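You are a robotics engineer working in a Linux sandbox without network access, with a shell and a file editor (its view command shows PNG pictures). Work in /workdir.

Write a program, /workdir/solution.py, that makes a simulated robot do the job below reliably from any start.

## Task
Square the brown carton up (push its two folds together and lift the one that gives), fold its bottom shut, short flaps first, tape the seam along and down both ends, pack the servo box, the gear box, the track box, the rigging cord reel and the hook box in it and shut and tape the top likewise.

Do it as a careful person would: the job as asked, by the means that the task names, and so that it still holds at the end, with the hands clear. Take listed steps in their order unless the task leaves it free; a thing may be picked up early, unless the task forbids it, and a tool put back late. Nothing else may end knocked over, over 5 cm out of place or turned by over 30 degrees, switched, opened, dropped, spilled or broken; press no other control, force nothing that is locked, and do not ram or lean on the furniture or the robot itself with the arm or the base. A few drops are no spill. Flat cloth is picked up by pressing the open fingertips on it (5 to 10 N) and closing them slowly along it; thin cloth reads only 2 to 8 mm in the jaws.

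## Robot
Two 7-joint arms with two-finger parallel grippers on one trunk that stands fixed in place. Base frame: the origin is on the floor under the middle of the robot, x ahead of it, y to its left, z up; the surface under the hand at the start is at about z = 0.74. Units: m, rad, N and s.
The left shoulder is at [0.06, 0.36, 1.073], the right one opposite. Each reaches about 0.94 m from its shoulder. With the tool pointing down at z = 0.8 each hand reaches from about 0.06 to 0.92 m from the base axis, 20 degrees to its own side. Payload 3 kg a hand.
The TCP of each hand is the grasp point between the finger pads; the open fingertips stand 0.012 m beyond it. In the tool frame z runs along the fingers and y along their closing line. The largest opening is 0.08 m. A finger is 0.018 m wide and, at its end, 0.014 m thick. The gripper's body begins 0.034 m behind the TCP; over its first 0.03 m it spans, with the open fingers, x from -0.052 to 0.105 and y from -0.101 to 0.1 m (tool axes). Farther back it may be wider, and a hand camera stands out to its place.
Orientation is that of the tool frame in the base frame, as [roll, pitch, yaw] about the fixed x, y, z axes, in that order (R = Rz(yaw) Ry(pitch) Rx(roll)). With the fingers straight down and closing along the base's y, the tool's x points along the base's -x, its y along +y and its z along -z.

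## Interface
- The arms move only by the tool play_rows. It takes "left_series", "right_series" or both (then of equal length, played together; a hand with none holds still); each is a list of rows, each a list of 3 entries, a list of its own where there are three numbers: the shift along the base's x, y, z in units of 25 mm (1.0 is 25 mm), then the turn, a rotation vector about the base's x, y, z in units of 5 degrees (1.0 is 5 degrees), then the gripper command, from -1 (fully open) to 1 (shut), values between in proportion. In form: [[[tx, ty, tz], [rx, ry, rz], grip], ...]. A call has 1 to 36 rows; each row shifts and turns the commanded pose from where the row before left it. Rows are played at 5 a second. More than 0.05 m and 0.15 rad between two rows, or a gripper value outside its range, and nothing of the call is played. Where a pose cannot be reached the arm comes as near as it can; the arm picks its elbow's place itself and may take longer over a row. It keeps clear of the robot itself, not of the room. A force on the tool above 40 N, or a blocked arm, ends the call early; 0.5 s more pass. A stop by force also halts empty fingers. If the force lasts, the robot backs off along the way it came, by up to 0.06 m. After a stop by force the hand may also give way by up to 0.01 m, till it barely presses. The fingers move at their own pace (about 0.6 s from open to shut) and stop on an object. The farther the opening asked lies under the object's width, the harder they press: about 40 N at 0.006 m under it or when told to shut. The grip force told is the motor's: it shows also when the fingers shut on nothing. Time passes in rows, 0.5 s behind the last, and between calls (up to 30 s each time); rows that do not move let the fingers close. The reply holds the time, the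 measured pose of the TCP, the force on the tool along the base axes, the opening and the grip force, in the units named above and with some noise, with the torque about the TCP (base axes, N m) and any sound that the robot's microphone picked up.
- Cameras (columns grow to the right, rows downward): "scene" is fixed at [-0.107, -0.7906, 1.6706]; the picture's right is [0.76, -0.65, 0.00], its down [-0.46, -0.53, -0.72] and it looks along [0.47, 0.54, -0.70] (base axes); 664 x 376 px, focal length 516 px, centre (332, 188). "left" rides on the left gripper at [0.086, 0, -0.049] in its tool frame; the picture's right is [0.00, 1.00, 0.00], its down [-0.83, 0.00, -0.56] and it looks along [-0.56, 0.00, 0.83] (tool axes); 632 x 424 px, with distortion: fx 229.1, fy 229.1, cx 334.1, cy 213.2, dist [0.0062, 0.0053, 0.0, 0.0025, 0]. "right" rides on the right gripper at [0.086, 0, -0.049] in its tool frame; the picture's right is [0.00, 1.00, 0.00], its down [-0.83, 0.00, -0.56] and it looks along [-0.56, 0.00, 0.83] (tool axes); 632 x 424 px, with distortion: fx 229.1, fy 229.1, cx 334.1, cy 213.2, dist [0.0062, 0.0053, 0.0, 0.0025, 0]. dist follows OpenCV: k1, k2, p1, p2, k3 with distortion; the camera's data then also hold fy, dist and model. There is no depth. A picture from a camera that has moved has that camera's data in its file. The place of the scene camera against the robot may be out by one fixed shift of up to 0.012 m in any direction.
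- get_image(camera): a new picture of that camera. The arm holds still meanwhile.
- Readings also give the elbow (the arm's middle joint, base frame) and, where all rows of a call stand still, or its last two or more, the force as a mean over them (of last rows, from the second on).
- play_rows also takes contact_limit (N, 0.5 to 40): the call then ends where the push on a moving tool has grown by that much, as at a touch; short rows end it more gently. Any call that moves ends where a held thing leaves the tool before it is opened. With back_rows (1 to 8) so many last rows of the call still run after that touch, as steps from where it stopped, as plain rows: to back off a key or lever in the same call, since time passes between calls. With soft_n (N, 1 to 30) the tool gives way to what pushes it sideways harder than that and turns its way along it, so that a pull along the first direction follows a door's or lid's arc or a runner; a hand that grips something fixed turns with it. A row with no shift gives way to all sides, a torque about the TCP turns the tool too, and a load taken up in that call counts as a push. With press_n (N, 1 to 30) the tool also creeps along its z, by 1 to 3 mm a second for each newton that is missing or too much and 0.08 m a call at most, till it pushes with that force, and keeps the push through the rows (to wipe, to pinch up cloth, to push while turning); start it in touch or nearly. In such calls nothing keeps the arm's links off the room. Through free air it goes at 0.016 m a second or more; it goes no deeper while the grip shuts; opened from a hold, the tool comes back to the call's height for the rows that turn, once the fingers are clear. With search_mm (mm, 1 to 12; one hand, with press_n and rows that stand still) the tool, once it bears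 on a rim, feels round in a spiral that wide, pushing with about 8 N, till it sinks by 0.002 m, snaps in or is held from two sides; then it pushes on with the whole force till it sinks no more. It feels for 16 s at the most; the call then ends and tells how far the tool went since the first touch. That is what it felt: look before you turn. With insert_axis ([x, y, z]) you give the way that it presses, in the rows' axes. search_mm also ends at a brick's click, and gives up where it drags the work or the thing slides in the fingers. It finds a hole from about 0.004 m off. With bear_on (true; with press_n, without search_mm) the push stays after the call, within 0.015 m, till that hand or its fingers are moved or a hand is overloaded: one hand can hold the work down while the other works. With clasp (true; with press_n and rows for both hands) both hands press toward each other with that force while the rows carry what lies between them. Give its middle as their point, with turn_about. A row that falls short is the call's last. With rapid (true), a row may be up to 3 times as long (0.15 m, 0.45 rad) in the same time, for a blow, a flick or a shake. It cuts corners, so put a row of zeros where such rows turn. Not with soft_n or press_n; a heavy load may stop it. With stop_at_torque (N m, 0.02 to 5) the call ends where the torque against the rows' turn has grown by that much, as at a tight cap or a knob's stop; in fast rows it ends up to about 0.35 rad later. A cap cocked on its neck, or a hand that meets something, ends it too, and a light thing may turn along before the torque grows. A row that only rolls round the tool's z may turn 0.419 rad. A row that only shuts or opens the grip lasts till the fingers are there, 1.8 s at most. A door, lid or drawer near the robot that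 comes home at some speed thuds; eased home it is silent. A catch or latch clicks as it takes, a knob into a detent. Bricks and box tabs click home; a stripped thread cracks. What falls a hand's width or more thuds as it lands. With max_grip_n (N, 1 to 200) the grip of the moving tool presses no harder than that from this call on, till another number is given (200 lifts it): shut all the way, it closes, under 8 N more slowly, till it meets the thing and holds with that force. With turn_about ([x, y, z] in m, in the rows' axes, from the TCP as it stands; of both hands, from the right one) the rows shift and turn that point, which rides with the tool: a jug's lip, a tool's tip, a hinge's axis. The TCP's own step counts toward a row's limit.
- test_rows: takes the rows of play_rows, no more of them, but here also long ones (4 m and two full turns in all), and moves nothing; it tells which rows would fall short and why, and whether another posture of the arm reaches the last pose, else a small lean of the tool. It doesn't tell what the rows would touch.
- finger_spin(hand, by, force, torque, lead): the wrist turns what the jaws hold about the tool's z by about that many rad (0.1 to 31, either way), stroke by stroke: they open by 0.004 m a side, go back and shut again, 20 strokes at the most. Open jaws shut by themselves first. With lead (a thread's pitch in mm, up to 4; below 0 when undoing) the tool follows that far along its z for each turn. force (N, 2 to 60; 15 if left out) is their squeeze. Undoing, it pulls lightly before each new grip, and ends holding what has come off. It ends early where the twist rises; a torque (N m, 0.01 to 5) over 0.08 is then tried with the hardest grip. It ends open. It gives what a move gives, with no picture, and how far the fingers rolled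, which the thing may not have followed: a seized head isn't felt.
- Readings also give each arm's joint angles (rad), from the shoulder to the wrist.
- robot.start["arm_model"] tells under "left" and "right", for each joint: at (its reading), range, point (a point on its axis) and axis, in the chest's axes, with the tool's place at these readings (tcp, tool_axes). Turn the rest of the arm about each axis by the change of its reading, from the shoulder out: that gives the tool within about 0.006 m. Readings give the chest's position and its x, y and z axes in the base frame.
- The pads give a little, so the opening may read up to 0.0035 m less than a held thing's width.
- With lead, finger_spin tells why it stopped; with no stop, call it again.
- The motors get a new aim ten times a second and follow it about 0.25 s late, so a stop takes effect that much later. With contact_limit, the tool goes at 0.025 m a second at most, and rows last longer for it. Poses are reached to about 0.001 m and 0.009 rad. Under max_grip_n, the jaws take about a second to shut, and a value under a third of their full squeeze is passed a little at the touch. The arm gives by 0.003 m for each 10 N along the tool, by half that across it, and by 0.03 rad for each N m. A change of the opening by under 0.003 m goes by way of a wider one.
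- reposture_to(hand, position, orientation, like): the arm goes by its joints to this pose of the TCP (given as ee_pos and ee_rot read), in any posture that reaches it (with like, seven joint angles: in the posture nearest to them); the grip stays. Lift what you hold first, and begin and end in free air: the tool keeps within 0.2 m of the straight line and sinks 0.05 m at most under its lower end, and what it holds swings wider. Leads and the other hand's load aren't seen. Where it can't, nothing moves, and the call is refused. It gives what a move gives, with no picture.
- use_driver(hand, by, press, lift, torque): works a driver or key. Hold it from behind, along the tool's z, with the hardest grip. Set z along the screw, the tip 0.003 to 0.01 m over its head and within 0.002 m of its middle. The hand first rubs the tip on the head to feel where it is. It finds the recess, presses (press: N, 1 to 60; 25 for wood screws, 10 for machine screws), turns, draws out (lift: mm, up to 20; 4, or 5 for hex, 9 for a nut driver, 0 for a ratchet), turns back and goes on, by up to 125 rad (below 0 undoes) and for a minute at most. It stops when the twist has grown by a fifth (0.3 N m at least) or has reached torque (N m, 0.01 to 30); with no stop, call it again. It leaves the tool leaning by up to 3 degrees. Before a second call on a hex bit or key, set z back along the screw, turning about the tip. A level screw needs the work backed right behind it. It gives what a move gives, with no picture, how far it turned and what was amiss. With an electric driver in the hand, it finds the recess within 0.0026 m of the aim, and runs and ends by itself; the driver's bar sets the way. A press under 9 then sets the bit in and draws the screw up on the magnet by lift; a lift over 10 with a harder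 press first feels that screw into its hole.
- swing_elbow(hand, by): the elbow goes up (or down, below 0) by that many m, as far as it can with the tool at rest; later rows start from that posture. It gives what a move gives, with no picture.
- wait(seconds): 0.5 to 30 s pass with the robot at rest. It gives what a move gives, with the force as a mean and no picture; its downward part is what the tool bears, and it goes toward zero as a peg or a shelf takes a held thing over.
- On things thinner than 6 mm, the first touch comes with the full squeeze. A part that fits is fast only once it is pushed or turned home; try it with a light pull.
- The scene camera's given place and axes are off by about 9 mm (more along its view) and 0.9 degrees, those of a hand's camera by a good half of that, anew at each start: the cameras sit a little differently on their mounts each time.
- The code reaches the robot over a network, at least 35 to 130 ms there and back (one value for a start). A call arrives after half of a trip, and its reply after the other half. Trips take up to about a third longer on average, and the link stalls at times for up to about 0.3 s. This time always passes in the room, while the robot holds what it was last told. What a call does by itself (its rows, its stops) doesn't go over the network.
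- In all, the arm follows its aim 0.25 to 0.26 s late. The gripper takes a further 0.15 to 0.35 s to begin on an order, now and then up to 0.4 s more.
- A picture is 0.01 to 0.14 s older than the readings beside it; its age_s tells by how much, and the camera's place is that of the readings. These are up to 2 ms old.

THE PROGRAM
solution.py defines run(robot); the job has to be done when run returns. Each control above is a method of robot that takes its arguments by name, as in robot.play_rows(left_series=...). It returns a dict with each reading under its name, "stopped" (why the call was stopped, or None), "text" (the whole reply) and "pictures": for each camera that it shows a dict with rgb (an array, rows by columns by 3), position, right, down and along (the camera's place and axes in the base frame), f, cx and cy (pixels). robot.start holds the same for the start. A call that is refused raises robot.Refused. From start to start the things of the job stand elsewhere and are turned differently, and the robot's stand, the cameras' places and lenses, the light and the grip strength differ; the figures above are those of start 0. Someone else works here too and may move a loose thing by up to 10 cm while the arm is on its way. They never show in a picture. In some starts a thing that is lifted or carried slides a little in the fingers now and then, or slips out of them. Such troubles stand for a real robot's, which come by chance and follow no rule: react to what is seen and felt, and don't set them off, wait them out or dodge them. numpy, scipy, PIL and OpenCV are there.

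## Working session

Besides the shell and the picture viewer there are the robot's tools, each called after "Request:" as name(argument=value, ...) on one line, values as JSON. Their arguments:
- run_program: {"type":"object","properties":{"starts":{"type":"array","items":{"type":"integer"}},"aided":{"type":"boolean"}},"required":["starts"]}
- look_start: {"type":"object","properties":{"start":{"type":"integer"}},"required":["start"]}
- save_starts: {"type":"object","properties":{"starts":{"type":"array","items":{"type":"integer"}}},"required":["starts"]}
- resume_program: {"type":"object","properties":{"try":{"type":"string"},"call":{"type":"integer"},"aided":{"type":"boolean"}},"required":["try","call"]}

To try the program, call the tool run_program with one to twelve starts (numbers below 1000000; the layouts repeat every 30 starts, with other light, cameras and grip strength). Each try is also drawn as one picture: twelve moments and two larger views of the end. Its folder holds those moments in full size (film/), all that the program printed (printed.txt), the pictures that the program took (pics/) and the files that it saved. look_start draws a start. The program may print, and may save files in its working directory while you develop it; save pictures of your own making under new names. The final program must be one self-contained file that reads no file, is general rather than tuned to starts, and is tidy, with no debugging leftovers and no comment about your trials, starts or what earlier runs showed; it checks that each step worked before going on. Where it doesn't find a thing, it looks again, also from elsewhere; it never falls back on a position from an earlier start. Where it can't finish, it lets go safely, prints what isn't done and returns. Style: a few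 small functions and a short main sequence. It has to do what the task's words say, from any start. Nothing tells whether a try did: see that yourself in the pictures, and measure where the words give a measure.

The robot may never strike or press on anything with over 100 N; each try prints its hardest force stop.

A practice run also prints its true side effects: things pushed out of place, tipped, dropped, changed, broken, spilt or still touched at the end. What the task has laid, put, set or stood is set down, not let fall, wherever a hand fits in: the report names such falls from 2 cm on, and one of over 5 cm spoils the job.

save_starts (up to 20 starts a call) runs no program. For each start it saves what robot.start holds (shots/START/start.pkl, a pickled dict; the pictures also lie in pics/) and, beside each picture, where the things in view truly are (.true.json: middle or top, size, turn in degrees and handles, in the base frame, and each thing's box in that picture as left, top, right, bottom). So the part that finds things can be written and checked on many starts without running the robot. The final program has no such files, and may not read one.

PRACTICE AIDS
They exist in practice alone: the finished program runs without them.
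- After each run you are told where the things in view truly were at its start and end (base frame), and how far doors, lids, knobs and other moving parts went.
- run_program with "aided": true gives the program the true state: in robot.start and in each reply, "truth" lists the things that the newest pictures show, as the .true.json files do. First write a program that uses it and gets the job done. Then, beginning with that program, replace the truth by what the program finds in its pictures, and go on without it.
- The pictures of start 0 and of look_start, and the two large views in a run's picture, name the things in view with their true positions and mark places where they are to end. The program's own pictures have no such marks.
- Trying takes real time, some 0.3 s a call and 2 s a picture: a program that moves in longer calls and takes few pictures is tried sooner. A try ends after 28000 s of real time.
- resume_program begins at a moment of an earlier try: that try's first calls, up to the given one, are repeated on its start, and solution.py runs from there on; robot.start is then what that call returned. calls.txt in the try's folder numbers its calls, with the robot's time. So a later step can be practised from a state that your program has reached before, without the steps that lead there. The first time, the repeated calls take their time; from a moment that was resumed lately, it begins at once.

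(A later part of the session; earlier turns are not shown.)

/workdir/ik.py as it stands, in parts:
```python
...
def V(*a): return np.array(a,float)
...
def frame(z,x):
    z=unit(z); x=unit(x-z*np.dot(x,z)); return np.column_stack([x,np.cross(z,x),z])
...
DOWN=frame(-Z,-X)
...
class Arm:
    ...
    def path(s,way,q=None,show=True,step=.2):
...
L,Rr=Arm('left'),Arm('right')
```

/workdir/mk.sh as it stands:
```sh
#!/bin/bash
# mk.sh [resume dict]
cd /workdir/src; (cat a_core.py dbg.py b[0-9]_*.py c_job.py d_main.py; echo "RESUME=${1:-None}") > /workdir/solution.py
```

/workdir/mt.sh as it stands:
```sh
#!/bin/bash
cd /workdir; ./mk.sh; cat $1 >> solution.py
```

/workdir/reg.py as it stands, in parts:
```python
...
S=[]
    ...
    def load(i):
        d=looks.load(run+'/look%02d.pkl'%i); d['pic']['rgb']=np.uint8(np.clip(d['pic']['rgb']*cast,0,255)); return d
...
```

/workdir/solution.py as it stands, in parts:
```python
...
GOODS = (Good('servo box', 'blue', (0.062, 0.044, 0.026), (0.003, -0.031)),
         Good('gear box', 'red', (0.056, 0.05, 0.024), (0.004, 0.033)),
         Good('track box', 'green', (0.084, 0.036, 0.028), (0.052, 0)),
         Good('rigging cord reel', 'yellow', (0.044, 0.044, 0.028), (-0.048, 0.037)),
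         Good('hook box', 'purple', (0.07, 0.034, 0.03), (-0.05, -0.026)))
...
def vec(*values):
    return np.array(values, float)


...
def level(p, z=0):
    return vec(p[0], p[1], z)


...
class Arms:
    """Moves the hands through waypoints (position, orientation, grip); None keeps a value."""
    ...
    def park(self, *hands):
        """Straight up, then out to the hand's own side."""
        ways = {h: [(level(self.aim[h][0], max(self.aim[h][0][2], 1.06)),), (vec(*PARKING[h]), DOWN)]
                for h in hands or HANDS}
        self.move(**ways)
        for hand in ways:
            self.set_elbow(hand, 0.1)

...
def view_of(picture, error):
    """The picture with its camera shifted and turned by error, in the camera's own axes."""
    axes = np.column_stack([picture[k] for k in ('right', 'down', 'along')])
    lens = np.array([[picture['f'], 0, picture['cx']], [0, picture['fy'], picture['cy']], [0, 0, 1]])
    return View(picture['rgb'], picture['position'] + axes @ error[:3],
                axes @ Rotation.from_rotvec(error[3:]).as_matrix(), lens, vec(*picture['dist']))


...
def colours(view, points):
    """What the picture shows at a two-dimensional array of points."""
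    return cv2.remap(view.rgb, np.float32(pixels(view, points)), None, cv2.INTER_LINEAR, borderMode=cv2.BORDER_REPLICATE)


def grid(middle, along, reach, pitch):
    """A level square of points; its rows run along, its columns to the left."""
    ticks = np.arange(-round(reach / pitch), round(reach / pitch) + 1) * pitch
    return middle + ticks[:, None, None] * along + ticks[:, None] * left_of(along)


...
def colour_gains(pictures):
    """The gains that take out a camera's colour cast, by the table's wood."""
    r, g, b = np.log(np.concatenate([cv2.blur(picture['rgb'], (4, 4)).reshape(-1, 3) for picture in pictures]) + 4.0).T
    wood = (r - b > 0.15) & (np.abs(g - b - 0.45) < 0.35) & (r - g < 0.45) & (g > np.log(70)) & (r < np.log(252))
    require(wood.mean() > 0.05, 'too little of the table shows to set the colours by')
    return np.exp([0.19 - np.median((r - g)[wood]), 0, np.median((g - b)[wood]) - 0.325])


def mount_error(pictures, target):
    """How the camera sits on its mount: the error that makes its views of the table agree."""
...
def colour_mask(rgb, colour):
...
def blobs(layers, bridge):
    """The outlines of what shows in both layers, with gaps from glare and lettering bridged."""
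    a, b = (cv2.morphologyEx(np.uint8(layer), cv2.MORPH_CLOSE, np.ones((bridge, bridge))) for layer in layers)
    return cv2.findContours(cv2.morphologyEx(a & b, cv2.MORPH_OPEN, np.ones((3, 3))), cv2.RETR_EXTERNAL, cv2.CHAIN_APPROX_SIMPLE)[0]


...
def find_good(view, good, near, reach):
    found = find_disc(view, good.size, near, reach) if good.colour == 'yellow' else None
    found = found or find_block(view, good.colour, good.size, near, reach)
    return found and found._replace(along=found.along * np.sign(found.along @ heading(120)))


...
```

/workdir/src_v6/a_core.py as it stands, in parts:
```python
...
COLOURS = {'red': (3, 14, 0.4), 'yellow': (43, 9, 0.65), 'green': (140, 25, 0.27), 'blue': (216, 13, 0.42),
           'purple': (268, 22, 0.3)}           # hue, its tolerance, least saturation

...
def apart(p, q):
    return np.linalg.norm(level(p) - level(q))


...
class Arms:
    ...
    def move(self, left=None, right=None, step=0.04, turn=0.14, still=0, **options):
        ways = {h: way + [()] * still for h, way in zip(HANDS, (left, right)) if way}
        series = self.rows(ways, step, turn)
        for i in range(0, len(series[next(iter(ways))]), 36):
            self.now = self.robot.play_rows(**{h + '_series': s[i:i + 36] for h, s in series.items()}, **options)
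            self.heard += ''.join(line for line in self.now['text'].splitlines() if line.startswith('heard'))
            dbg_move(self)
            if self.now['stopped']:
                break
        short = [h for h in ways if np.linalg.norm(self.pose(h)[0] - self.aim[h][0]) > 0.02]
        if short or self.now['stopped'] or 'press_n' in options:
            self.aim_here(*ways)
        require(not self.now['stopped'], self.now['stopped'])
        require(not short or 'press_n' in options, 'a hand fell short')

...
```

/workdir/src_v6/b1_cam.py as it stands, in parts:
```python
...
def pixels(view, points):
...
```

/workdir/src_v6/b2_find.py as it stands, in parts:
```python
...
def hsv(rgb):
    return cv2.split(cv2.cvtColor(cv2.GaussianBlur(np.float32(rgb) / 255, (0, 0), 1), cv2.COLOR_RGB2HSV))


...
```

View /workdir/runs/067_start222/film.png

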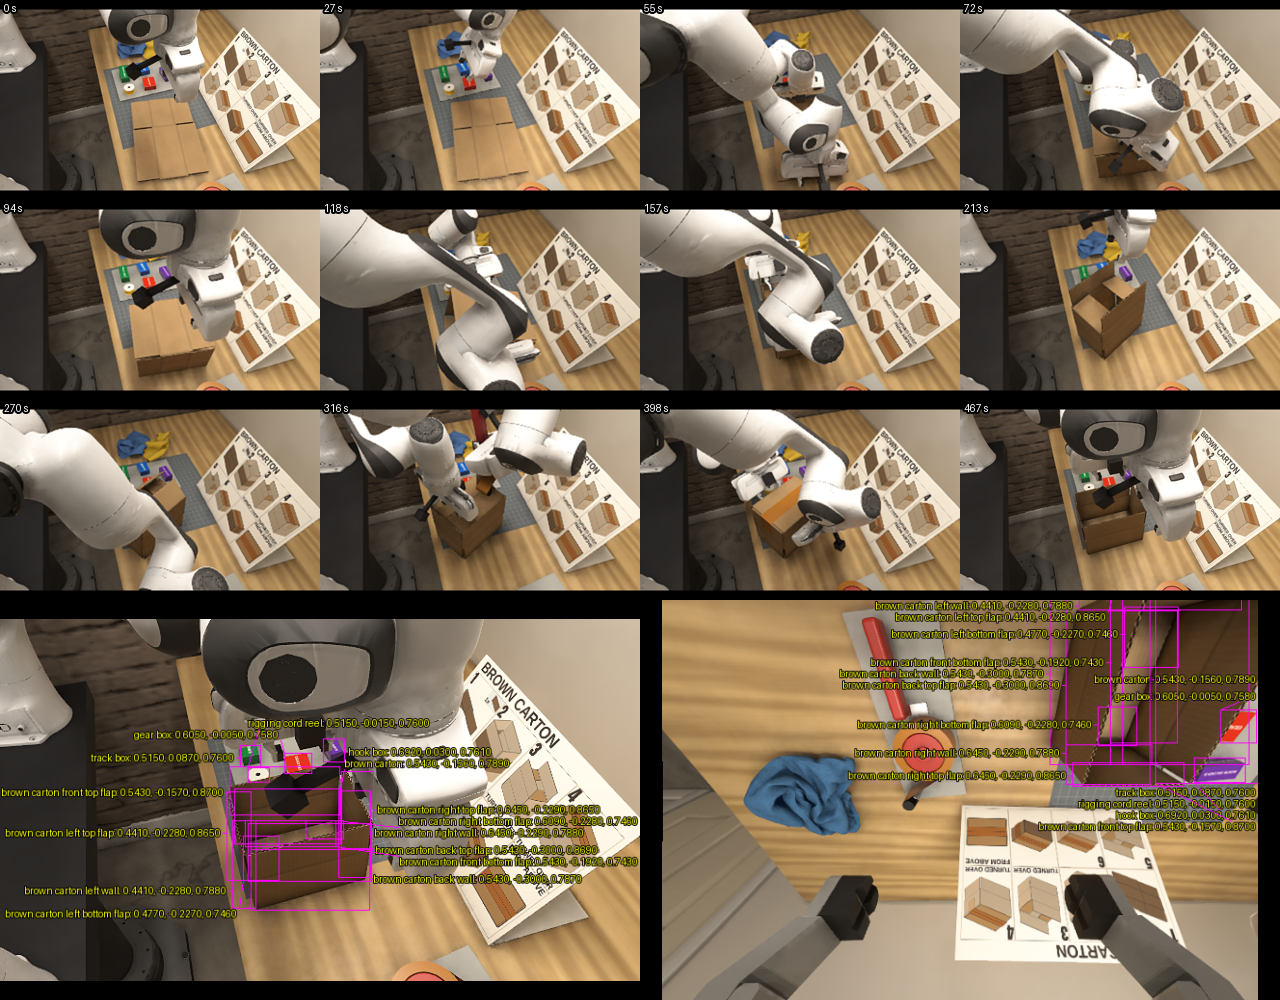

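```bash
cd /workdir && cp solution.py final_v1.py && cat > t_reach.py <<'EOF'
from ik import *
R=frame(-Z,Y)
for xy in ((.548,-.259),(.554,-.262),(.6,-.232),(.5,-.257),(.49,-.26)):
    q=V(.1,-.05,.2,2.05,0,1.15,.3)
    q,_=L.path([(V(.57,.2,1.12),DOWN),(V(.6,.09,.95),frame(-Z,Y))],q,show=False)
    print(xy)
    for z in (.95,.875,.955,1.0,1.03,1.06):
        q,w=L.path([(V(*xy,z),R)],q,show=False); print('  z',z,'margin %.3f'%w,q)
EOF
python3 t_reach.py
cat > t_park.py <<'EOF'
def run(robot):
    arms=Arms(robot)
    for _ in range(2):
        try: arms.park()
        except Trouble as e: print('TROUBLE',e)
        print(arms.now['text'])
EOF
./mt.sh t_park.py
```

```text
(0.548, -0.259)
  z 0.95 margin 0.729 [ 0.754  0.999  0.306  0.86  -0.265  1.314 -0.578]
  z 0.875 margin 0.656 [ 0.746  1.072  0.301  0.924 -0.286  1.18  -0.566]
  z 0.955 margin 0.730 [ 0.752  0.998  0.314  0.85  -0.271  1.325 -0.577]
  z 1.0 margin 0.625 [ 0.774  0.999  0.308  0.729 -0.26   1.44  -0.592]
  z 1.03 margin 0.399 [ 0.823  1.074  0.268  0.504 -0.235  1.579 -0.62 ]
  z 1.06 margin -0.008 [ 0.869  1.092  0.148  0.385 -0.133  1.665 -0.646]
(0.554, -0.262)
  z 0.95 margin 0.657 [ 0.771  1.051  0.294  0.762 -0.261  1.355 -0.593]
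  z 0.875 margin 0.614 [ 0.761  1.114  0.289  0.843 -0.277  1.215 -0.581]
  z 0.955 margin 0.646 [ 0.772  1.05   0.296  0.75  -0.262  1.367 -0.594]
  z 1.0 margin 0.423 [ 0.817  1.104  0.267  0.528 -0.238  1.526 -0.621]
  z 1.03 margin -0.007 [ 0.867  1.142  0.151  0.372 -0.138  1.628 -0.65 ]
  z 1.06 margin -0.018 [ 0.855  0.938  0.111  0.672 -0.091  1.527 -0.645]
(0.6, -0.232)
  z 0.95 margin 0.467 [ 0.747  1.15   0.254  0.572 -0.234  1.436 -0.686]
  z 0.875 margin 0.553 [ 0.726  1.175  0.254  0.721 -0.246  1.266 -0.67 ]
  z 0.955 margin 0.431 [ 0.756  1.161  0.24   0.535 -0.221  1.458 -0.692]
  z 1.0 margin -0.007 [ 0.802  1.181  0.132  0.377 -0.123  1.584 -0.72 ]
  z 1.03 margin -0.017 [ 0.793  0.977  0.096  0.677 -0.081  1.482 -0.716]
  z 1.06 margin -0.021 [ 0.815  1.1    0.072  0.377 -0.066  1.657 -0.728]
(0.5, -0.257)
  z 0.95 margin 0.895 [ 0.727  0.833  0.35   1.169 -0.278  1.184 -0.496]
  z 0.875 margin 0.804 [ 0.723  0.924  0.345  1.208 -0.315  1.06  -0.477]
  z 0.955 margin 0.895 [ 0.713  0.833  0.374  1.163 -0.295  1.197 -0.489]
  z 1.0 margin 0.927 [ 0.718  0.801  0.383  1.101 -0.283  1.288 -0.499]
  z 1.03 margin 0.936 [ 0.727  0.79   0.383  1.041 -0.275  1.357 -0.507]
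  z 1.06 margin 0.854 [ 0.744  0.791  0.379  0.959 -0.269  1.434 -0.517]
(0.49, -0.26)
  z 0.95 margin 0.909 [ 0.732  0.819  0.357  1.195 -0.28   1.174 -0.479]
  z 0.875 margin 0.816 [ 0.728  0.912  0.351  1.233 -0.319  1.05  -0.459]
  z 0.955 margin 0.909 [ 0.717  0.819  0.382  1.189 -0.298  1.187 -0.472]
  z 1.0 margin 0.942 [ 0.721  0.786  0.392  1.129 -0.286  1.277 -0.482]
  z 1.03 margin 0.954 [ 0.729  0.774  0.393  1.071 -0.278  1.345 -0.49 ]
  z 1.06 margin 0.889 [ 0.744  0.772  0.389  0.994 -0.271  1.42  -0.499]
```

Request:
resume_program(try="067_start222", call=198)

```text
start 222: the program ran to its end; ended at 466 s after 2 calls; force stops 0; side effects: none; picture: runs/068_start222/film.png
truly, at the start (base frame, m): brown carton middle [0.604, -0.191, 0.742], turned -99.0 degrees; servo box middle [0.605, 0.095, 0.759], turned -86.0 degrees; brown carton inside top [0.565, -0.185, 0.813], turned -99.0 degrees; gear box middle [0.605, -0.005, 0.758], turned -95.0 degrees; track box middle [0.515, 0.087, 0.76], turned -93.0 degrees; rigging cord reel middle [0.515, -0.015, 0.76], turned 90.0 degrees; hook box middle [0.692, 0.03, 0.761], turned -84.0 degrees; blue bench towel middle [0.595, 0.29, 0.756]; goods board middle [0.6, 0.045, 0.743], turned -90.0 degrees; brown carton back wall middle [0.581, -0.329, 0.751], turned to 178.0 degrees (shut 90.0, open 0.0); brown carton right wall middle [0.576, -0.359, 0.744], turned to 2.0 degrees (shut 90.0, open 0.0); brown carton back bottom flap middle [0.5, -0.316, 0.751], turned to 0.0 degrees (shut 90.0, open 0.0); brown carton back top flap middle [0.661, -0.343, 0.751], turned to 0.0 degrees (shut 90.0, open 0.0); brown carton right bottom flap middle [0.499, -0.346, 0.744], turned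 to -0.0 degrees (shut 90.0, open 0.0); brown carton right top flap middle [0.652, -0.372, 0.744], turned to -0.0 degrees (shut 90.0, open 0.0); yellow duster middle [0.735, 0.259, 0.756]
truly, at the end (base frame, m): brown carton middle [0.543, -0.156, 0.789], turned 0.0 degrees; servo box middle [0.548, -0.256, 0.757], turned -91.0 degrees; brown carton inside top [0.543, -0.228, 0.748], turned 0.0 degrees; gear box middle [0.605, -0.005, 0.758], turned -95.0 degrees; track box middle [0.515, 0.087, 0.76], turned -93.0 degrees; rigging cord reel middle [0.515, -0.015, 0.76], turned 90.0 degrees; hook box middle [0.692, 0.03, 0.761], turned -84.0 degrees; brown carton back top flap middle [0.543, -0.3, 0.869], turned to 1.0 degrees (shut 90.0, open 0.0); brown carton front top flap middle [0.543, -0.157, 0.87], turned to 0.3 degrees (shut 90.0, open 0.0); brown carton right top flap middle [0.645, -0.229, 0.865], turned to 0.0 degrees (shut 90.0, open 0.0); brown carton left top flap middle [0.441, -0.228, 0.865], turned to -0.0 degrees (shut 90.0, open 0.0); brown carton back wall middle [0.543, -0.3, 0.787], turned to 90.4 degrees (shut 90.0, open 0.0); brown carton right wall middle [0.645, -0.229, 0.788], turned to 89.6 degrees (shut 90.0, open 0.0); brown carton left wall middle [0.441, -0.228, 0.788], turned to 89.6 degrees (shut 90.0, open 0.0); brown carton back bottom flap middle [0.543, -0.264, 0.742], turned to 89.6 degrees (shut 90.0, open 0.0); brown carton right bottom flap middle [0.609, -0.228, 0.746], turned to 89.9 degrees (shut 90.0, open 0.0)
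truly, parts that move: brown carton back wall turns from 90 (shut) to 0 (open) degrees: 178 at the start, 45 to 178 on the way, 90.4 at the end; brown carton right wall turns from 90 (shut) to 0 (open) degrees: 2 at the start, 2 to 135 on the way, 89.6 at the end; brown carton back bottom flap turns from 90 (shut) to 0 (open) degrees: 0 at the start, -0.1 to 89.9 on the way, 89.6 at the end; brown carton back top flap turns from 90 (shut) to 0 (open) degrees: 0 at the start, 0 to 1.1 on the way, 1 at the end; brown carton right bottom flap turns from 90 (shut) to 0 (open) degrees: -0 at the start, -0 to 134.2 on the way, 89.9 at the end; brown carton right top flap turns from 90 (shut) to 0 (open) degrees: -0 at the start, -0 to -0 on the way, 0 at the end; brown carton left bottom flap turns from 90 (shut) to 0 (open) degrees: 0 at the start, 0 to 134.3 on the way, 89.9 at the end; brown carton front bottom flap turns from 90 (shut) to 0 (open) degrees: 0 at the start, 0 to 90.3 on the way, 90.2 at the end
TROUBLE a hand fell short
time: 465.2
left_ee_pos: [0.5474, -0.2552, 1.0435]
left_ee_rot: [3.141, 0.0, 1.569]
left_force: [0.0, -0.2, 0.1]
left_wrist_torque: [-0.03, -0.02, -0.02]
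left_opening: 0.0537
left_finger_force: 0.1
left_joint angles: [0.777, 1.084, 0.443, 0.476, -0.391, 1.62, -0.597]
left_elbow: [0.2595, 0.1112, 1.1573]
left hand out of reach, approached as far as the arm can: row 3 (row 3: the arm is stretched; short by 0.017 m and 0.0 rad)
right_ee_pos: [0.5705, -0.4497, 1.1198]
right_ee_rot: [-3.14, 0.002, 3.138]
right_force: [0.3, 0.1, -0.3]
right_wrist_torque: [-0.02, 0.01, -0.02]
right_opening: 0.0801
right_finger_force: 0.0
right_joint angles: [0.091, -0.126, -0.253, 2.084, -0.035, 1.178, -0.143]
right_elbow: [0.0984, -0.3773, 1.3966]
left joints allow a turn about the tool's z of: [2.967, -2.618]
right joints allow a turn about the tool's z of: [2.269, -3.491]
chest position: [-0.0001, 0.0, 1.0731]
chest axes: [[1.0, 0.0, 0.0], [0.0, 1.0, 0.0], [0.0, 0.0, 1.0]]
TROUBLE a hand fell short
time: 466.1
left_ee_pos: [0.546, -0.2536, 1.0508]
left_ee_rot: [3.14, -0.002, 1.569]
left_force: [0.8, -0.3, 0.9]
left_wrist_torque: [-0.02, 0.01, 0.01]
left_opening: 0.0537
left_finger_force: 0.1
left_joint angles: [0.777, 1.065, 0.429, 0.492, -0.375, 1.623, -0.597]
left_elbow: [0.2597, 0.1166, 1.1612]
left hand out of reach, approached as far as the arm can: row 1 (row 1: the arm is stretched; short by 0.009 m and 0.0 rad)
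right_ee_pos: [0.5705, -0.4497, 1.1199]
right_ee_rot: [-3.14, 0.002, 3.138]
right_force: [-0.2, -0.3, 0.3]
right_wrist_torque: [-0.02, -0.01, 0.01]
right_opening: 0.0801
right_finger_force: 0.1
right_joint angles: [0.091, -0.126, -0.253, 2.084, -0.035, 1.178, -0.143]
right_elbow: [0.0984, -0.3773, 1.3966]
left joints allow a turn about the tool's z of: [2.967, -2.793]
right joints allow a turn about the tool's z of: [2.269, -3.491]
chest position: [-0.0002, 0.0, 1.0731]
chest axes: [[1.0, 0.0, 0.0001], [0.0, 1.0, 0.0], [-0.0001, 0.0, 1.0]]
```

```bash
cd /workdir && cat > pm.py <<'EOF'
import sys,glob,os,cv2,numpy as np
run=glob.glob('runs/'+sys.argv[1])[0]; cols=int(sys.argv[2]); sc=float(sys.argv[3]); a,b=map(int,sys.argv[4:6]); hand=sys.argv[6] if len(sys.argv)>6 else ''
P=[p for p in sorted(glob.glob(run+'/pics/*%s.png'%hand)) if a<=int(os.path.basename(p)[:3])<=b]
T=[]
for p in P:
    t=cv2.resize(cv2.imread(p),None,fx=sc,fy=sc,interpolation=cv2.INTER_AREA); cv2.putText(t,os.path.basename(p)[:-4],(2,14),0,.5,(0,255,255),1); T.append(t)
while len(T)%cols: T.append(T[0]*0)
cv2.imwrite('v/a.png',np.vstack([np.hstack(T[i:i+cols]) for i in range(0,len(T),cols)]))
EOF
ls runs/067_start231/pics/*.png | xargs -n1 basename | tr '\n' ' '; echo; ls runs/067_start226/pics/*.png | xargs -n1 basename | tr '\n' ' '; echo; grep -B3 -A3 wait runs/067_start226/calls.txt | tr '\n' ';' | sed 's/play_rows/p/g' | cut -c1-3000; python3 pm.py '067_start231' 4 0.5 300 420 left
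```

```text
000_left.png 000_right.png 000_scene.png 006_left.png 008_left.png 011_left.png 013_left.png 018_right.png 021_right.png 023_right.png 026_right.png 031_right.png 034_right.png 060_right.png 081_right.png 097_right.png 108_right.png 136_right.png 139_right.png 141_right.png 149_left.png 199_right.png 221_right.png 224_left.png 226_left.png 228_left.png 239_right.png 242_left.png 245_left.png 251_left.png 258_left.png 260_left.png 272_right.png 275_left.png 277_left.png 279_left.png 290_right.png 293_left.png 295_left.png 297_left.png 308_right.png 311_left.png 313_left.png 315_left.png 324_right.png 327_left.png 329_left.png 331_left.png 339_right.png 342_left.png 344_left.png 347_left.png 355_right.png 358_left.png 360_left.png 362_left.png 374_right.png 377_left.png 379_left.png 381_left.png 392_right.png 402_right.png 415_right.png 425_right.png 451_right.png 454_right.png 456_right.png 464_left.png 506_right.png 
000_left.png 000_right.png 000_scene.png 006_left.png 008_left.png 011_left.png 013_left.png 018_right.png 021_right.png 023_right.png 026_right.png 031_right.png 034_right.png 063_right.png 086_right.png 104_right.png 116_right.png 145_right.png 149_right.png 152_right.png 160_left.png 211_right.png 237_right.png 239_right.png 242_left.png 244_left.png 247_left.png 258_right.png 262_left.png 264_left.png 266_left.png 275_right.png 279_left.png 282_left.png 293_right.png 297_left.png 299_left.png 305_left.png 312_left.png 314_left.png 325_right.png 328_left.png 331_left.png 337_left.png 339_left.png 351_right.png 354_left.png 356_left.png 358_left.png 369_right.png 372_left.png 374_left.png 376_left.png 388_right.png 391_left.png 393_left.png 395_left.png 405_right.png 409_left.png 411_left.png 413_left.png 423_right.png 435_right.png 448_right.png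 457_right.png 483_right.png 486_right.png 488_right.png 496_left.png 540_right.png 
70 156.3 s p;71 161.9 s p;72 163.4 s p;73 184.0 s wait;74 187.6 s p;75 191.8 s p;76 192.6 s reposture_to;--;106 245.1 s p;107 247.8 s p;108 249.2 s p;109 253.8 s wait;110 256.6 s p;111 259.8 s p;112 260.9 s reposture_to;--;187 443.9 s p;188 448.6 s p;189 449.8 s p;190 450.9 s wait;191 455.7 s p;192 456.8 s reposture_to;193 457.7 s reposture_to;--;207 480.2 s p;208 482.2 s p;209 484.4 s p;210 485.4 s wait;211 489.2 s p;212 490.3 s reposture_to;213 491.9 s reposture_to;--;222 506.3 s p;223 506.4 s get_image;224 508.0 s p;225 509.1 s wait;226 513.3 s p;227 514.4 s reposture_to;228 515.2 s reposture_to;--;270 601.4 s p;271 603.3 s p;272 605.3 s p;273 606.4 s wait;274 610.9 s p;275 612.2 s reposture_to;276 613.0 s reposture_to;--;329 717.3 s p;330 719.1 s p;331 721.1 s p;332 722.2 s wait;333 725.8 s p;334 726.9 s reposture_to;335 727.7 s reposture_to;--;388 845.8 s p;389 851.4 s p;390 853.0 s p;391 873.6 s wait;392 877.2 s p;393 881.7 s p;394 884.5 s p;--;422 937.9 s p;423 940.7 s p;424 942.1 s p;425 946.7 s wait;426 949.5 s p;427 953.2 s p;428 956.0 s p;
```

View /workdir/v/a.png

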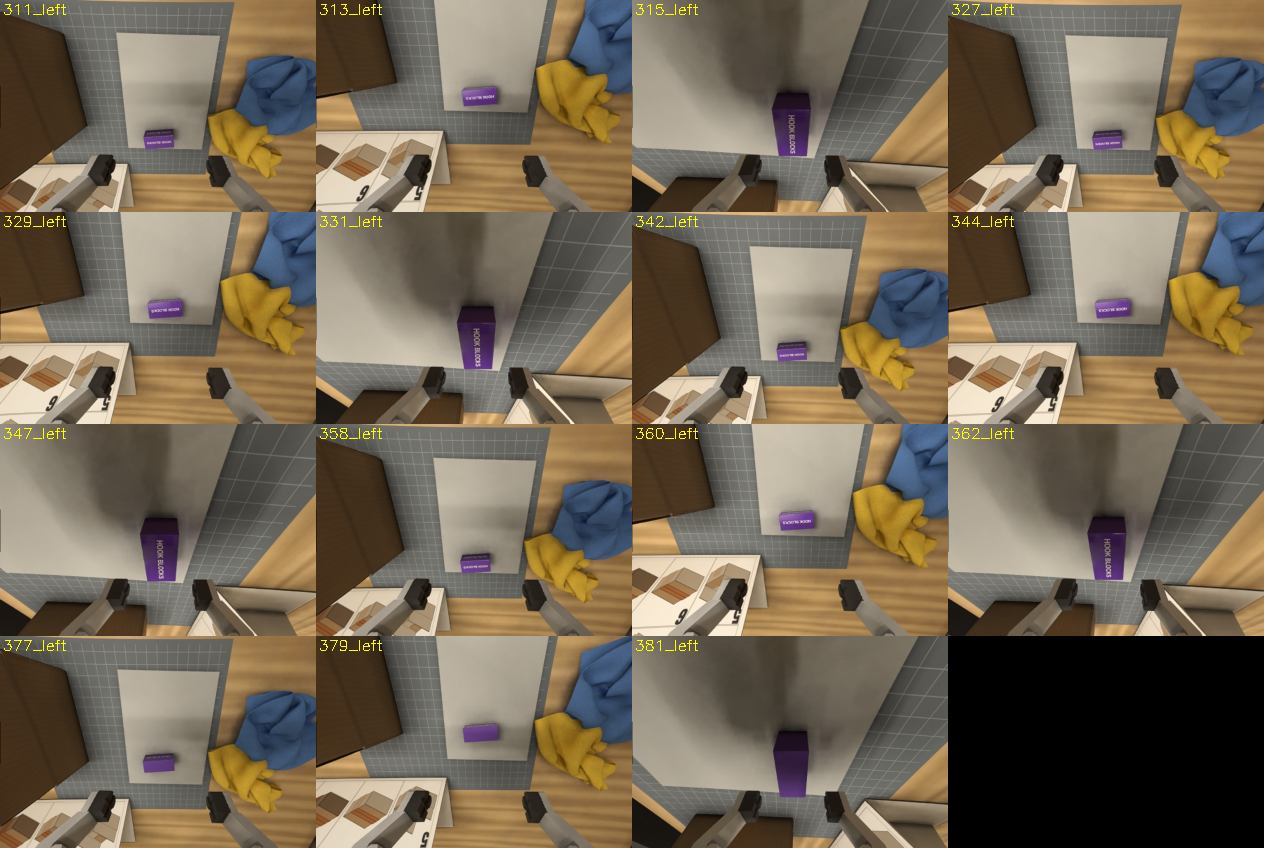

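```bash
cd /workdir && cat runs/067_start231/pics/315_left.json | tr -d '\n ' | cut -c1-700; echo; cat > off.py <<'EOF'
import json,glob,os,cv2,numpy as np,importlib.util,sys,pickle
def module(path='solution.py'):
    sp=importlib.util.spec_from_file_location('m',path); m=importlib.util.module_from_spec(sp); sp.loader.exec_module(m); return m
def pic(p):
    d=json.load(open(p[:-4]+'.json')); d=d.get('camera',d) if isinstance(d.get('camera'),dict) else d
    d={k:(np.array(v) if isinstance(v,list) else v) for k,v in d.items()}; d['rgb']=cv2.imread(p)[...,::-1].copy(); return d
def files(run,hand): return [p for p in sorted(glob.glob(f'runs/{run}/pics/*_{hand}.png')) if not os.path.basename(p).startswith('000')]
def cal(m,run,hand):
    f=f'v/cal_{run}_{hand}.pkl'
    if not os.path.exists(f):
        P=[pic(p) for p in files(run,hand)[:4]]
        pickle.dump((m.mount_error(P,m.vec(.5,.1 if hand=='left' else -.12,m.TABLE)),m.colour_gains(P)),open(f,'wb'))
    return pickle.load(open(f,'rb'))
def view(m,run,name):
    hand=name.split('_')[1]; e,g=cal(m,run,hand); v=m.view_of(pic(f'runs/{run}/pics/{name}.png'),e)
    return v._replace(rgb=np.uint8(np.clip(v.rgb*g,0,255)))
EOF
cat > t_hook.py <<'EOF'
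from off import *
np.set_printoptions(precision=4,suppress=True)
m=module('final_v1.py'); run='067_start231'; print(cal(m,run,'left'))
g=m.GOODS[4]; T=[]
for far,near in ((313,315),(329,331),(344,347),(360,362),(379,381)):
    a=m.find_good(view(m,run,f'{far}_left'),g,m.vec(.6,.08,.746),.22); v=view(m,run,f'{near}_left'); b=m.find_good(v,g,a.middle,.08)
    print(a,b)
    ground=m.grid(m.level(a.middle,m.BOARD),m.X,.08,.001); C=[m.colours(v,ground+m.Z*up) for up in(0,g.size[2])]; L=[m.colour_mask(c,g.colour) for c in C]
    for br in(7,25):
        print('   ',br,[np.round(cv2.minAreaRect(x)[1]) for x in m.blobs(L,br)])
    T.append(np.vstack(C+[np.uint8(np.dstack([L[0],L[1],L[0]&L[1]])*255)]))
cv2.imwrite('v/a.png',cv2.resize(np.hstack(T)[...,::-1],None,fx=1.5,fy=1.5))
EOF
python3 t_hook.py
```

```text
{"position":[0.6013,0.1636,0.8597],"right":[0.9961,0.0883,0.001],"down":[0.0724,-0.8241,0.5619],"along":[0.0505,-0.5597,-0.8272],"f":229.1,"cx":334.1,"cy":213.2,"fy":229.1,"dist":[0.0062,0.0053,0.0,0.0025,0],"model":"radial","age_s":0.033}

(array([ 0.0052, -0.0089,  0.0021, -0.0097,  0.0029, -0.0063]), array([0.9642, 1.    , 1.0744]))
Thing(middle=array([0.6089, 0.079 , 0.746 ]), along=array([-0.0854,  0.9963,  0.    ])) None
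    7 [array([33., 49.])]
    25 [array([33., 50.])]
Thing(middle=array([0.6089, 0.0792, 0.746 ]), along=array([-0.083 ,  0.9965,  0.    ])) None
    7 [array([33., 49.])]
    25 [array([33., 49.])]
Thing(middle=array([0.609 , 0.0793, 0.746 ]), along=array([-0.0817,  0.9967,  0.    ])) None
    7 [array([33., 49.])]
    25 [array([33., 49.])]
Thing(middle=array([0.6087, 0.079 , 0.746 ]), along=array([-0.0797,  0.9968,  0.    ])) Thing(middle=array([0.6079, 0.0761, 0.746 ]), along=array([-0.0767,  0.9971,  0.    ]))
    7 [array([33., 61.])]
    25 [array([33., 62.])]
Thing(middle=array([0.5773, 0.0779, 0.746 ]), along=array([-0.083 ,  0.9965,  0.    ])) Thing(middle=array([0.5748, 0.0734, 0.746 ]), along=array([-0.0676,  0.9977,  0.    ]))
    7 [array([30., 72.])]
    25 [array([30., 73.])]
```

View /workdir/v/a.png

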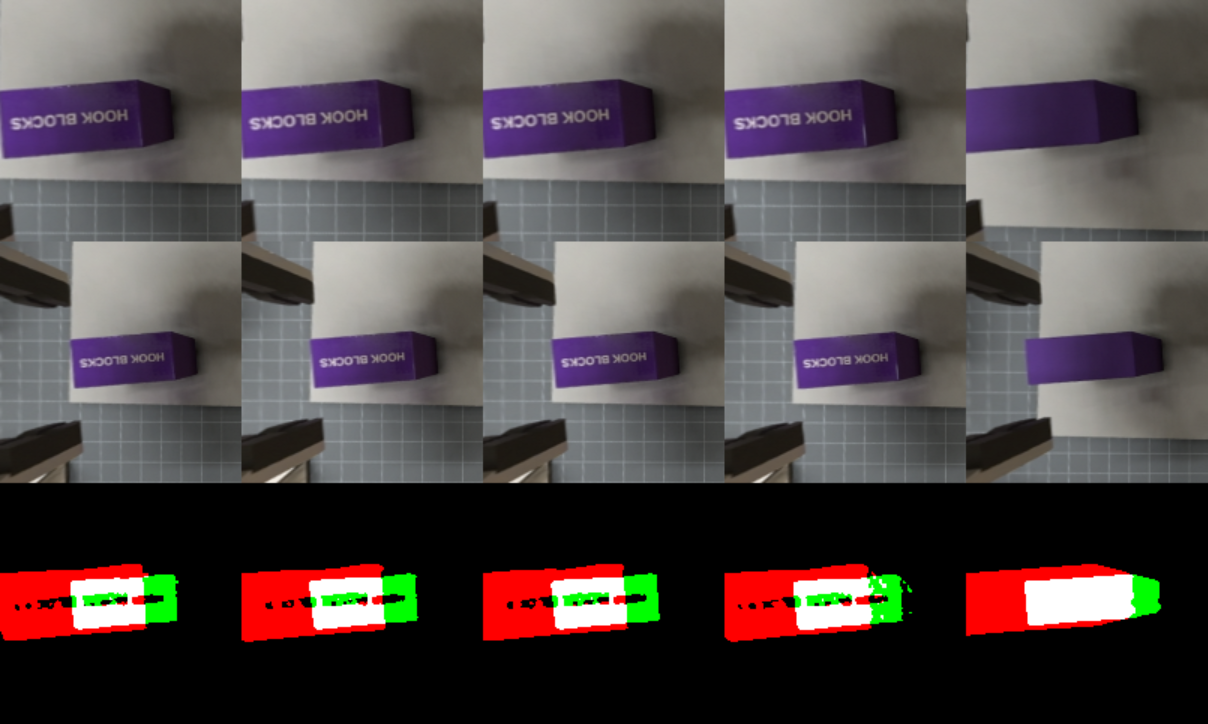

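```bash
cd /workdir && cat > t_hook2.py <<'EOF'
from off import *
from multiprocessing import Pool
np.set_printoptions(precision=2,suppress=True,linewidth=200)
m=module('final_v1.py')
runs=[os.path.basename(r) for r in sorted(glob.glob('runs/06[67]*'))]
def c(a): cal(m,*a)
if __name__=='__main__':
    with Pool(4) as p: p.map(c,[(r,h) for r in runs for h in('left','right')])
    v=view(m,'067_start231','315_left'); H,S,V=m.hsv(v.rgb)
    for z in (.748,.755,.765,.773):
        px=m.pixels(v,np.array([[.606,.1135,z]]))[0].astype(int); print(z,px,H[px[1],px[0]],S[px[1],px[0]],V[px[1],px[0]])
EOF
nproc; time python3 t_hook2.py; cat reg.py
```

```text
2
0.748 [323 187] 304.9618 0.46671227 0.066542074
0.755 [323 194] 298.84164 0.48908544 0.10303795
0.765 [322 204] 292.622 0.4951839 0.1268879
0.773 [321 215] 289.3928 0.5237655 0.13900411
# replays the finders on all saved looks, with white balance and optional extra cast
import sys,re,glob,looks,cv2,numpy as np,collections
src=''.join(open('src/'+f).read() for f in('a_core.py','b1_cam.py','b2_find.py','b3_eyes.py'))
S=[]
def dbg_score(*a): S.append(a)
exec(src); t=open('src/dbg.py').read(); exec(t[t.index('def true_pose'):t.index('dbg_log=log')])
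cast=np.exp(vec(*map(float,sys.argv[2].split(',')))) if len(sys.argv)>2 else np.ones(3); only=sys.argv[3].split(',') if len(sys.argv)>3 else None
R=collections.defaultdict(list)
for run in sorted(sum((glob.glob('runs/'+p) for p in sys.argv[1].split(',')),[])):
    if not glob.glob(run+'/log.txt'): continue
    log=open(run+'/log.txt').read()
    if 'CAL' not in log: continue
    def load(i):
        d=looks.load(run+'/look%02d.pkl'%i); d['pic']['rgb']=np.uint8(np.clip(d['pic']['rgb']*cast,0,255)); return d
    G={h:colour_gains([load(i)['pic'] for i in range(k,k+4)]) for h,k in(('left',1),('right',5))}; last={}
    for m in re.finditer(r'LOOK(\d+) t=\d+ \w (.*?) (None|([\d.]+) (-?[\d.]+) (-?\d+)) ',log):
        kind=m[2]; d=load(int(m[1]))
        if d.get('error') is None: continue
        if m[4]: last[kind]=vec(float(m[4]),float(m[5]),0),heading(float(m[6]))
        if kind=='carton': kind='roof'
        if kind not in last or only and not any(o in kind for o in only): continue
        v=view_of(d['pic'],d['error']); v=v._replace(rgb=np.uint8(np.clip(v.rgb*G[d['hand']],0,255))); c,u=last[kind]; S.clear(); off=vec(.02,-.02,0)
        try: ct,ut=true_pose(d['T'],kind,c,u)
        except KeyError: continue
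        if kind in CARTON: f=find_carton(v,[Carton(level(c,TABLE if kind in('flat','tube') else UPTURNED if d['T']['brown carton']['centre'][2]>.82 else UPRIGHT)+off,u,kind)])
        elif kind=='leaflet': f=find_outline(v,'white',LEAFLET,Thing(level(c,TABLE)+off,u))
        elif kind=='tape gun': f=find_outline(v,'red',GUN,Thing(level(c,TABLE+.035)+off,u))
        else: f=find_good(v,[g for g in GOODS if g.name==kind][0],c,.2)
        e=apart(f.middle,ct)*1000 if f else np.nan; sc=S[0][1] if S else 0
        R[kind].append((e,sc,S[0][2] if kind=='taped' else 0))
        if not e<(13 if kind=='tape gun' else 5.5): print('  ',run,m[1],kind,'%.1f'%e,S)
for k,r in R.items(): r=np.array(r,float); print(k,len(r),'miss',np.isnan(r[:,0]).sum(),'err %.1f max %.1f'%(np.nanmean(r[:,0]),np.nanmax(r[:,0])),'score min %.2f med %.2f'%(r[:,1].min(),np.median(r[:,1])),'share %.2f'%r[:,2].min())
real	0m39.207s
user	1m13.772s
sys	0m2.966s
```

```bash
cd /workdir && sed -i "s/'purple': (268, 22, 0.3)}           #/'purple': (283, 37, 0.3)}           #/" src/a_core.py && grep -n purple src/a_core.py | head -2 && python3 fin.py v/new.py && cat > t_close.py <<'EOF'
from off import *
np.set_printoptions(precision=1,suppress=True,linewidth=200)
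m=module('v/new.py')
for run in [os.path.basename(r) for r in sorted(glob.glob('runs/06[67]*'))]:
    F=files(run,'left')[4:]; out=[]
    for prev,p in zip(F,F[1:]):
        d=pic(p)
        if d['position'][2]>.88: continue
        v=view(m,run,os.path.basename(p)[:-4]); pv=view(m,run,os.path.basename(prev)[:-4])
        R=np.column_stack([d[k] for k in('right','down','along')]); tcp=d['position']+R@np.array([[0,1,0],[-.83,0,-.56],[-.56,0,.83]])@(-m.CAMERA)
        best=None
        for g in m.GOODS:
            a=m.find_good(pv,g,tcp,.15)
            if a and m.apart(a.middle,tcp)<.015: best=g,a
        if not best: out.append('??'+os.path.basename(p)[:3]); continue
        g,a=best; b=m.find_good(v,g,a.middle,.08); ground=m.grid(m.level(a.middle,m.BOARD),m.X,.08,.001)
        L=[m.colour_mask(m.colours(v,ground+m.Z*up),g.colour) for up in(0,g.size[2])]; B=sorted(m.blobs(L,25),key=cv2.contourArea)
        dims=np.sort(cv2.minAreaRect(B[-1])[1])[::-1]-np.array(g.size[:2])*1000 if B and g.colour!='yellow' else ''
        out.append('%s %s %s'%(g.name[:4],'%.0f'%(m.apart(a.middle,b.middle)*1000) if b else 'NONE',dims if isinstance(dims,str) else '(%+.0f %+.0f)'%tuple(dims)))
    print(run[-3:],' | '.join(out))
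EOF
python3 t_close.py; python3 reg.py '047*,054*,055*,057*,064*' 0,0,0 hook
```

```text
26:           'purple': (283, 37, 0.3)}           # hue, its tolerance, least saturation
36:         Good('hook box', 'purple', (0.07, 0.034, 0.03), (-0.05, -0.026)))
unused top: set()
unused methods Trouble []
unused methods Arms []
unused methods Eyes []
unused methods Job []
unused in square_up {'goal'}
unused in fold_short_flaps {'goal'}
unused in fold_long_flaps {'goal'}
unused in use_gun {'goal'}
undefined: set()
1058 lines; longest 132
212 serv 1 (-1 -1) | gear 1 (-1 -1) | trac 1 (-3 -2) | rigg 1  | hook 2 (-2 -1)
213 serv 1 (-2 -2) | gear 0 (-2 -1) | trac 2 (-3 -1) | rigg 1  | hook 1 (-4 -1)
214 serv 3 (+1 +1) | gear 2 (+2 +2) | trac 4 (-1 -1) | rigg 2  | hook 3 (+1 +1)
216 serv 1 (-4 -3) | gear 1 (-3 -2) | trac 1 (-6 -3) | rigg 2  | hook 1 (-5 -2)
218 serv 1 (-1 -1) | gear 1 (-1 -1) | trac 2 (-3 -2) | rigg 1  | hook 1 (-4 -2)
220 serv 1 (-0 -1) | gear 0 (-0 +0) | trac 1 (-2 -1) | rigg 0  | hook 2 (-2 -1)
221 serv 1 (-1 -1) | gear 1 (-1 -0) | trac 1 (-2 -2) | rigg 1  | hook 2 (-2 -1)
222 serv 2 (+0 +0)
223 serv 2 (+1 -1) | gear 1 (+1 +1) | trac 2 (+0 -1) | rigg 1  | hook 2 (-3 -1)
225 serv 2 (-0 -0) | gear 2 (-0 +0) | trac 1 (-2 -2) | rigg 1  | hook 1 (-2 -1)
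226 serv 0 (-1 -1) | serv 31 (-2 -2) | gear 1 (-1 -0) | trac 1 (-2 -2) | trac 0 (-2 -2) | rigg 0  | hook 1 (-2 -1) | hook 1 (-3 -1) | serv 1 (-1 -1)
228 serv 1 (-1 -1) | gear 0 (-0 +0) | trac 1 (-3 -1) | rigg 1  | hook 2 (-2 -1)
229 serv 2 (-2 -1) | gear 1 (+0 +0) | trac 2 (-2 -2) | rigg 1  | hook 2 (-3 -0)
230 serv 1 (-1 -0)
231 serv 1 (-3 -2) | gear 1 (-2 -1) | trac 2 (-4 -2) | rigg 1  | hook 1 (-3 -2) | hook 2 (-3 -1) | hook 2 (-3 -1) | hook 1 (-3 -1) | hook 5 (+4 -4)
hook box 64 miss 0 err 1.7 max 5.3 score min 0.00 med 0.00 share 0.00
```

```bash
cd /workdir && sed -n 166,196p runs/067_start226/calls.txt | tr '\n' ';' | sed 's/play_rows/p/g'; echo; echo; sed -n 160,186p runs/067_start223/calls.txt | tr '\n' ';'| sed 's/play_rows/p/g'; echo; grep -h 'carry 3[26]\|carry 28' runs/064_*/log.txt | cut -c1-150; python3 pm.py '067_start226' 3 0.66 211 242
```

```text
166 390.9 s p;167 392.9 s p;168 397.5 s p;169 399.9 s reposture_to;170 401.6 s reposture_to;171 404.4 s p;172 404.4 s get_image;173 408.2 s p;174 410.0 s reposture_to;175 414.0 s p;176 419.4 s p;177 420.9 s p;178 422.1 s p;179 426.6 s p;180 429.9 s p;181 431.9 s p;182 433.9 s p;183 435.9 s p;184 437.9 s p;185 439.9 s p;186 441.9 s p;187 443.9 s p;188 448.6 s p;189 449.8 s p;190 450.9 s wait;191 455.7 s p;192 456.8 s reposture_to;193 457.7 s reposture_to;194 458.7 s p;195 461.5 s p;196 461.5 s get_image;

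160 383.8 s p;161 388.2 s p;162 390.2 s p;163 393.9 s p;164 395.5 s reposture_to;165 396.8 s reposture_to;166 399.6 s p;167 399.7 s get_image;168 403.4 s p;169 405.2 s reposture_to;170 409.1 s p;171 414.5 s p;172 416.1 s p;173 417.3 s p;174 421.7 s p;175 425.0 s p;176 426.9 s p;177 428.9 s p;178 430.9 s p;179 432.9 s p;180 434.9 s p;181 436.9 s p;182 438.9 s p;183 443.7 s p;184 444.9 s p;185 449.4 s p;186 450.7 s reposture_to;
[carry 28 -0.0036 9.7] t=427 [0.512, -0.159, 0.896] -8.0 89 89.8 L [-0. 10. -1.] R [-0. -9.  0.]
[carry 32 -0.0037 10.4] t=429 [0.503, -0.159, 0.874] -3.0 89 89.8 L [-0. 10. -0.] R [  1. -11.  -1.]
[carry 36 -0.0036 10.0] t=434 [0.5, -0.159, 0.787] 0.0 90 89.8 L [-2. 10.  7.] R [  0. -11.   5.]
[carry 28 -0.0035 9.7] t=443 [0.497, -0.007, 0.894] -8.0 90 89.7 L [ 0. 10. -1.] R [  0. -10.  -0.]
[carry 32 -0.0036 9.5] t=445 [0.489, -0.007, 0.873] -3.0 90 89.7 L [-1. 10. -1.] R [  1. -10.  -0.]
[carry 36 -0.0037 10.6] t=450 [0.485, -0.007, 0.787] 0.0 90 89.7 L [-1. 10.  7.] R [ -1. -11.   8.]
[carry 28 -0.0022 10.6] t=425 [0.491, -0.068, 0.895] -7.0 89 89.6 L [ 2. 10. -0.] R [ -2. -11.  -1.]
[carry 32 -0.0021 9.9] t=427 [0.483, -0.068, 0.875] -2.0 90 89.6 L [ 1. 10. -1.] R [ -1. -10.  -0.]
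[carry 36 -0.0021 10.5] t=431 [0.479, -0.068, 0.787] 0.0 90 89.6 L [-2. 11.  7.] R [ -2. -10.   5.]
[carry 28 -0.0020 9.5] t=425 [0.496, -0.158, 0.896] -8.0 89 89.7 L [ 1. 10. -0.] R [-1. -9. -0.]
[carry 32 -0.0022 10.5] t=427 [0.487, -0.157, 0.874] -3.0 90 89.7 L [ 0. 10. -1.] R [  0. -11.  -0.]
[carry 36 -0.0020 8.8] t=432 [0.484, -0.157, 0.788] 0.0 90 89.7 L [-0.  9.  6.] R [-0. -9.  5.]
[carry 28 -0.0027 10.0] t=417 [0.495, -0.158, 0.896] -8.0 89 89.6 L [ 1. 10. -1.] R [ -1. -10.  -0.]
[carry 32 -0.0027 10.9] t=419 [0.486, -0.158, 0.874] -3.0 89 89.6 L [ 0. 11. -1.] R [  0. -11.  -0.]
[carry 36 -0.0024 10.6] t=424 [0.483, -0.158, 0.787] 0.0 90 89.6 L [-2. 10.  6.] R [ -1. -11.   4.]
[carry 28 -0.0026 8.1] t=425 [0.495, -0.158, 0.895] -8.0 89 89.7 L [ 1.  8. -1.] R [-0. -8. -0.]
[carry 32 -0.0031 9.1] t=427 [0.487, -0.158, 0.875] -3.0 90 89.7 L [-1.  9. -0.] R [ 1. -9. -1.]
[carry 36 -0.0033 11.0] t=432 [0.484, -0.158, 0.787] 0.0 90 89.7 L [-1. 11.  7.] R [ -0. -11.   7.]
```

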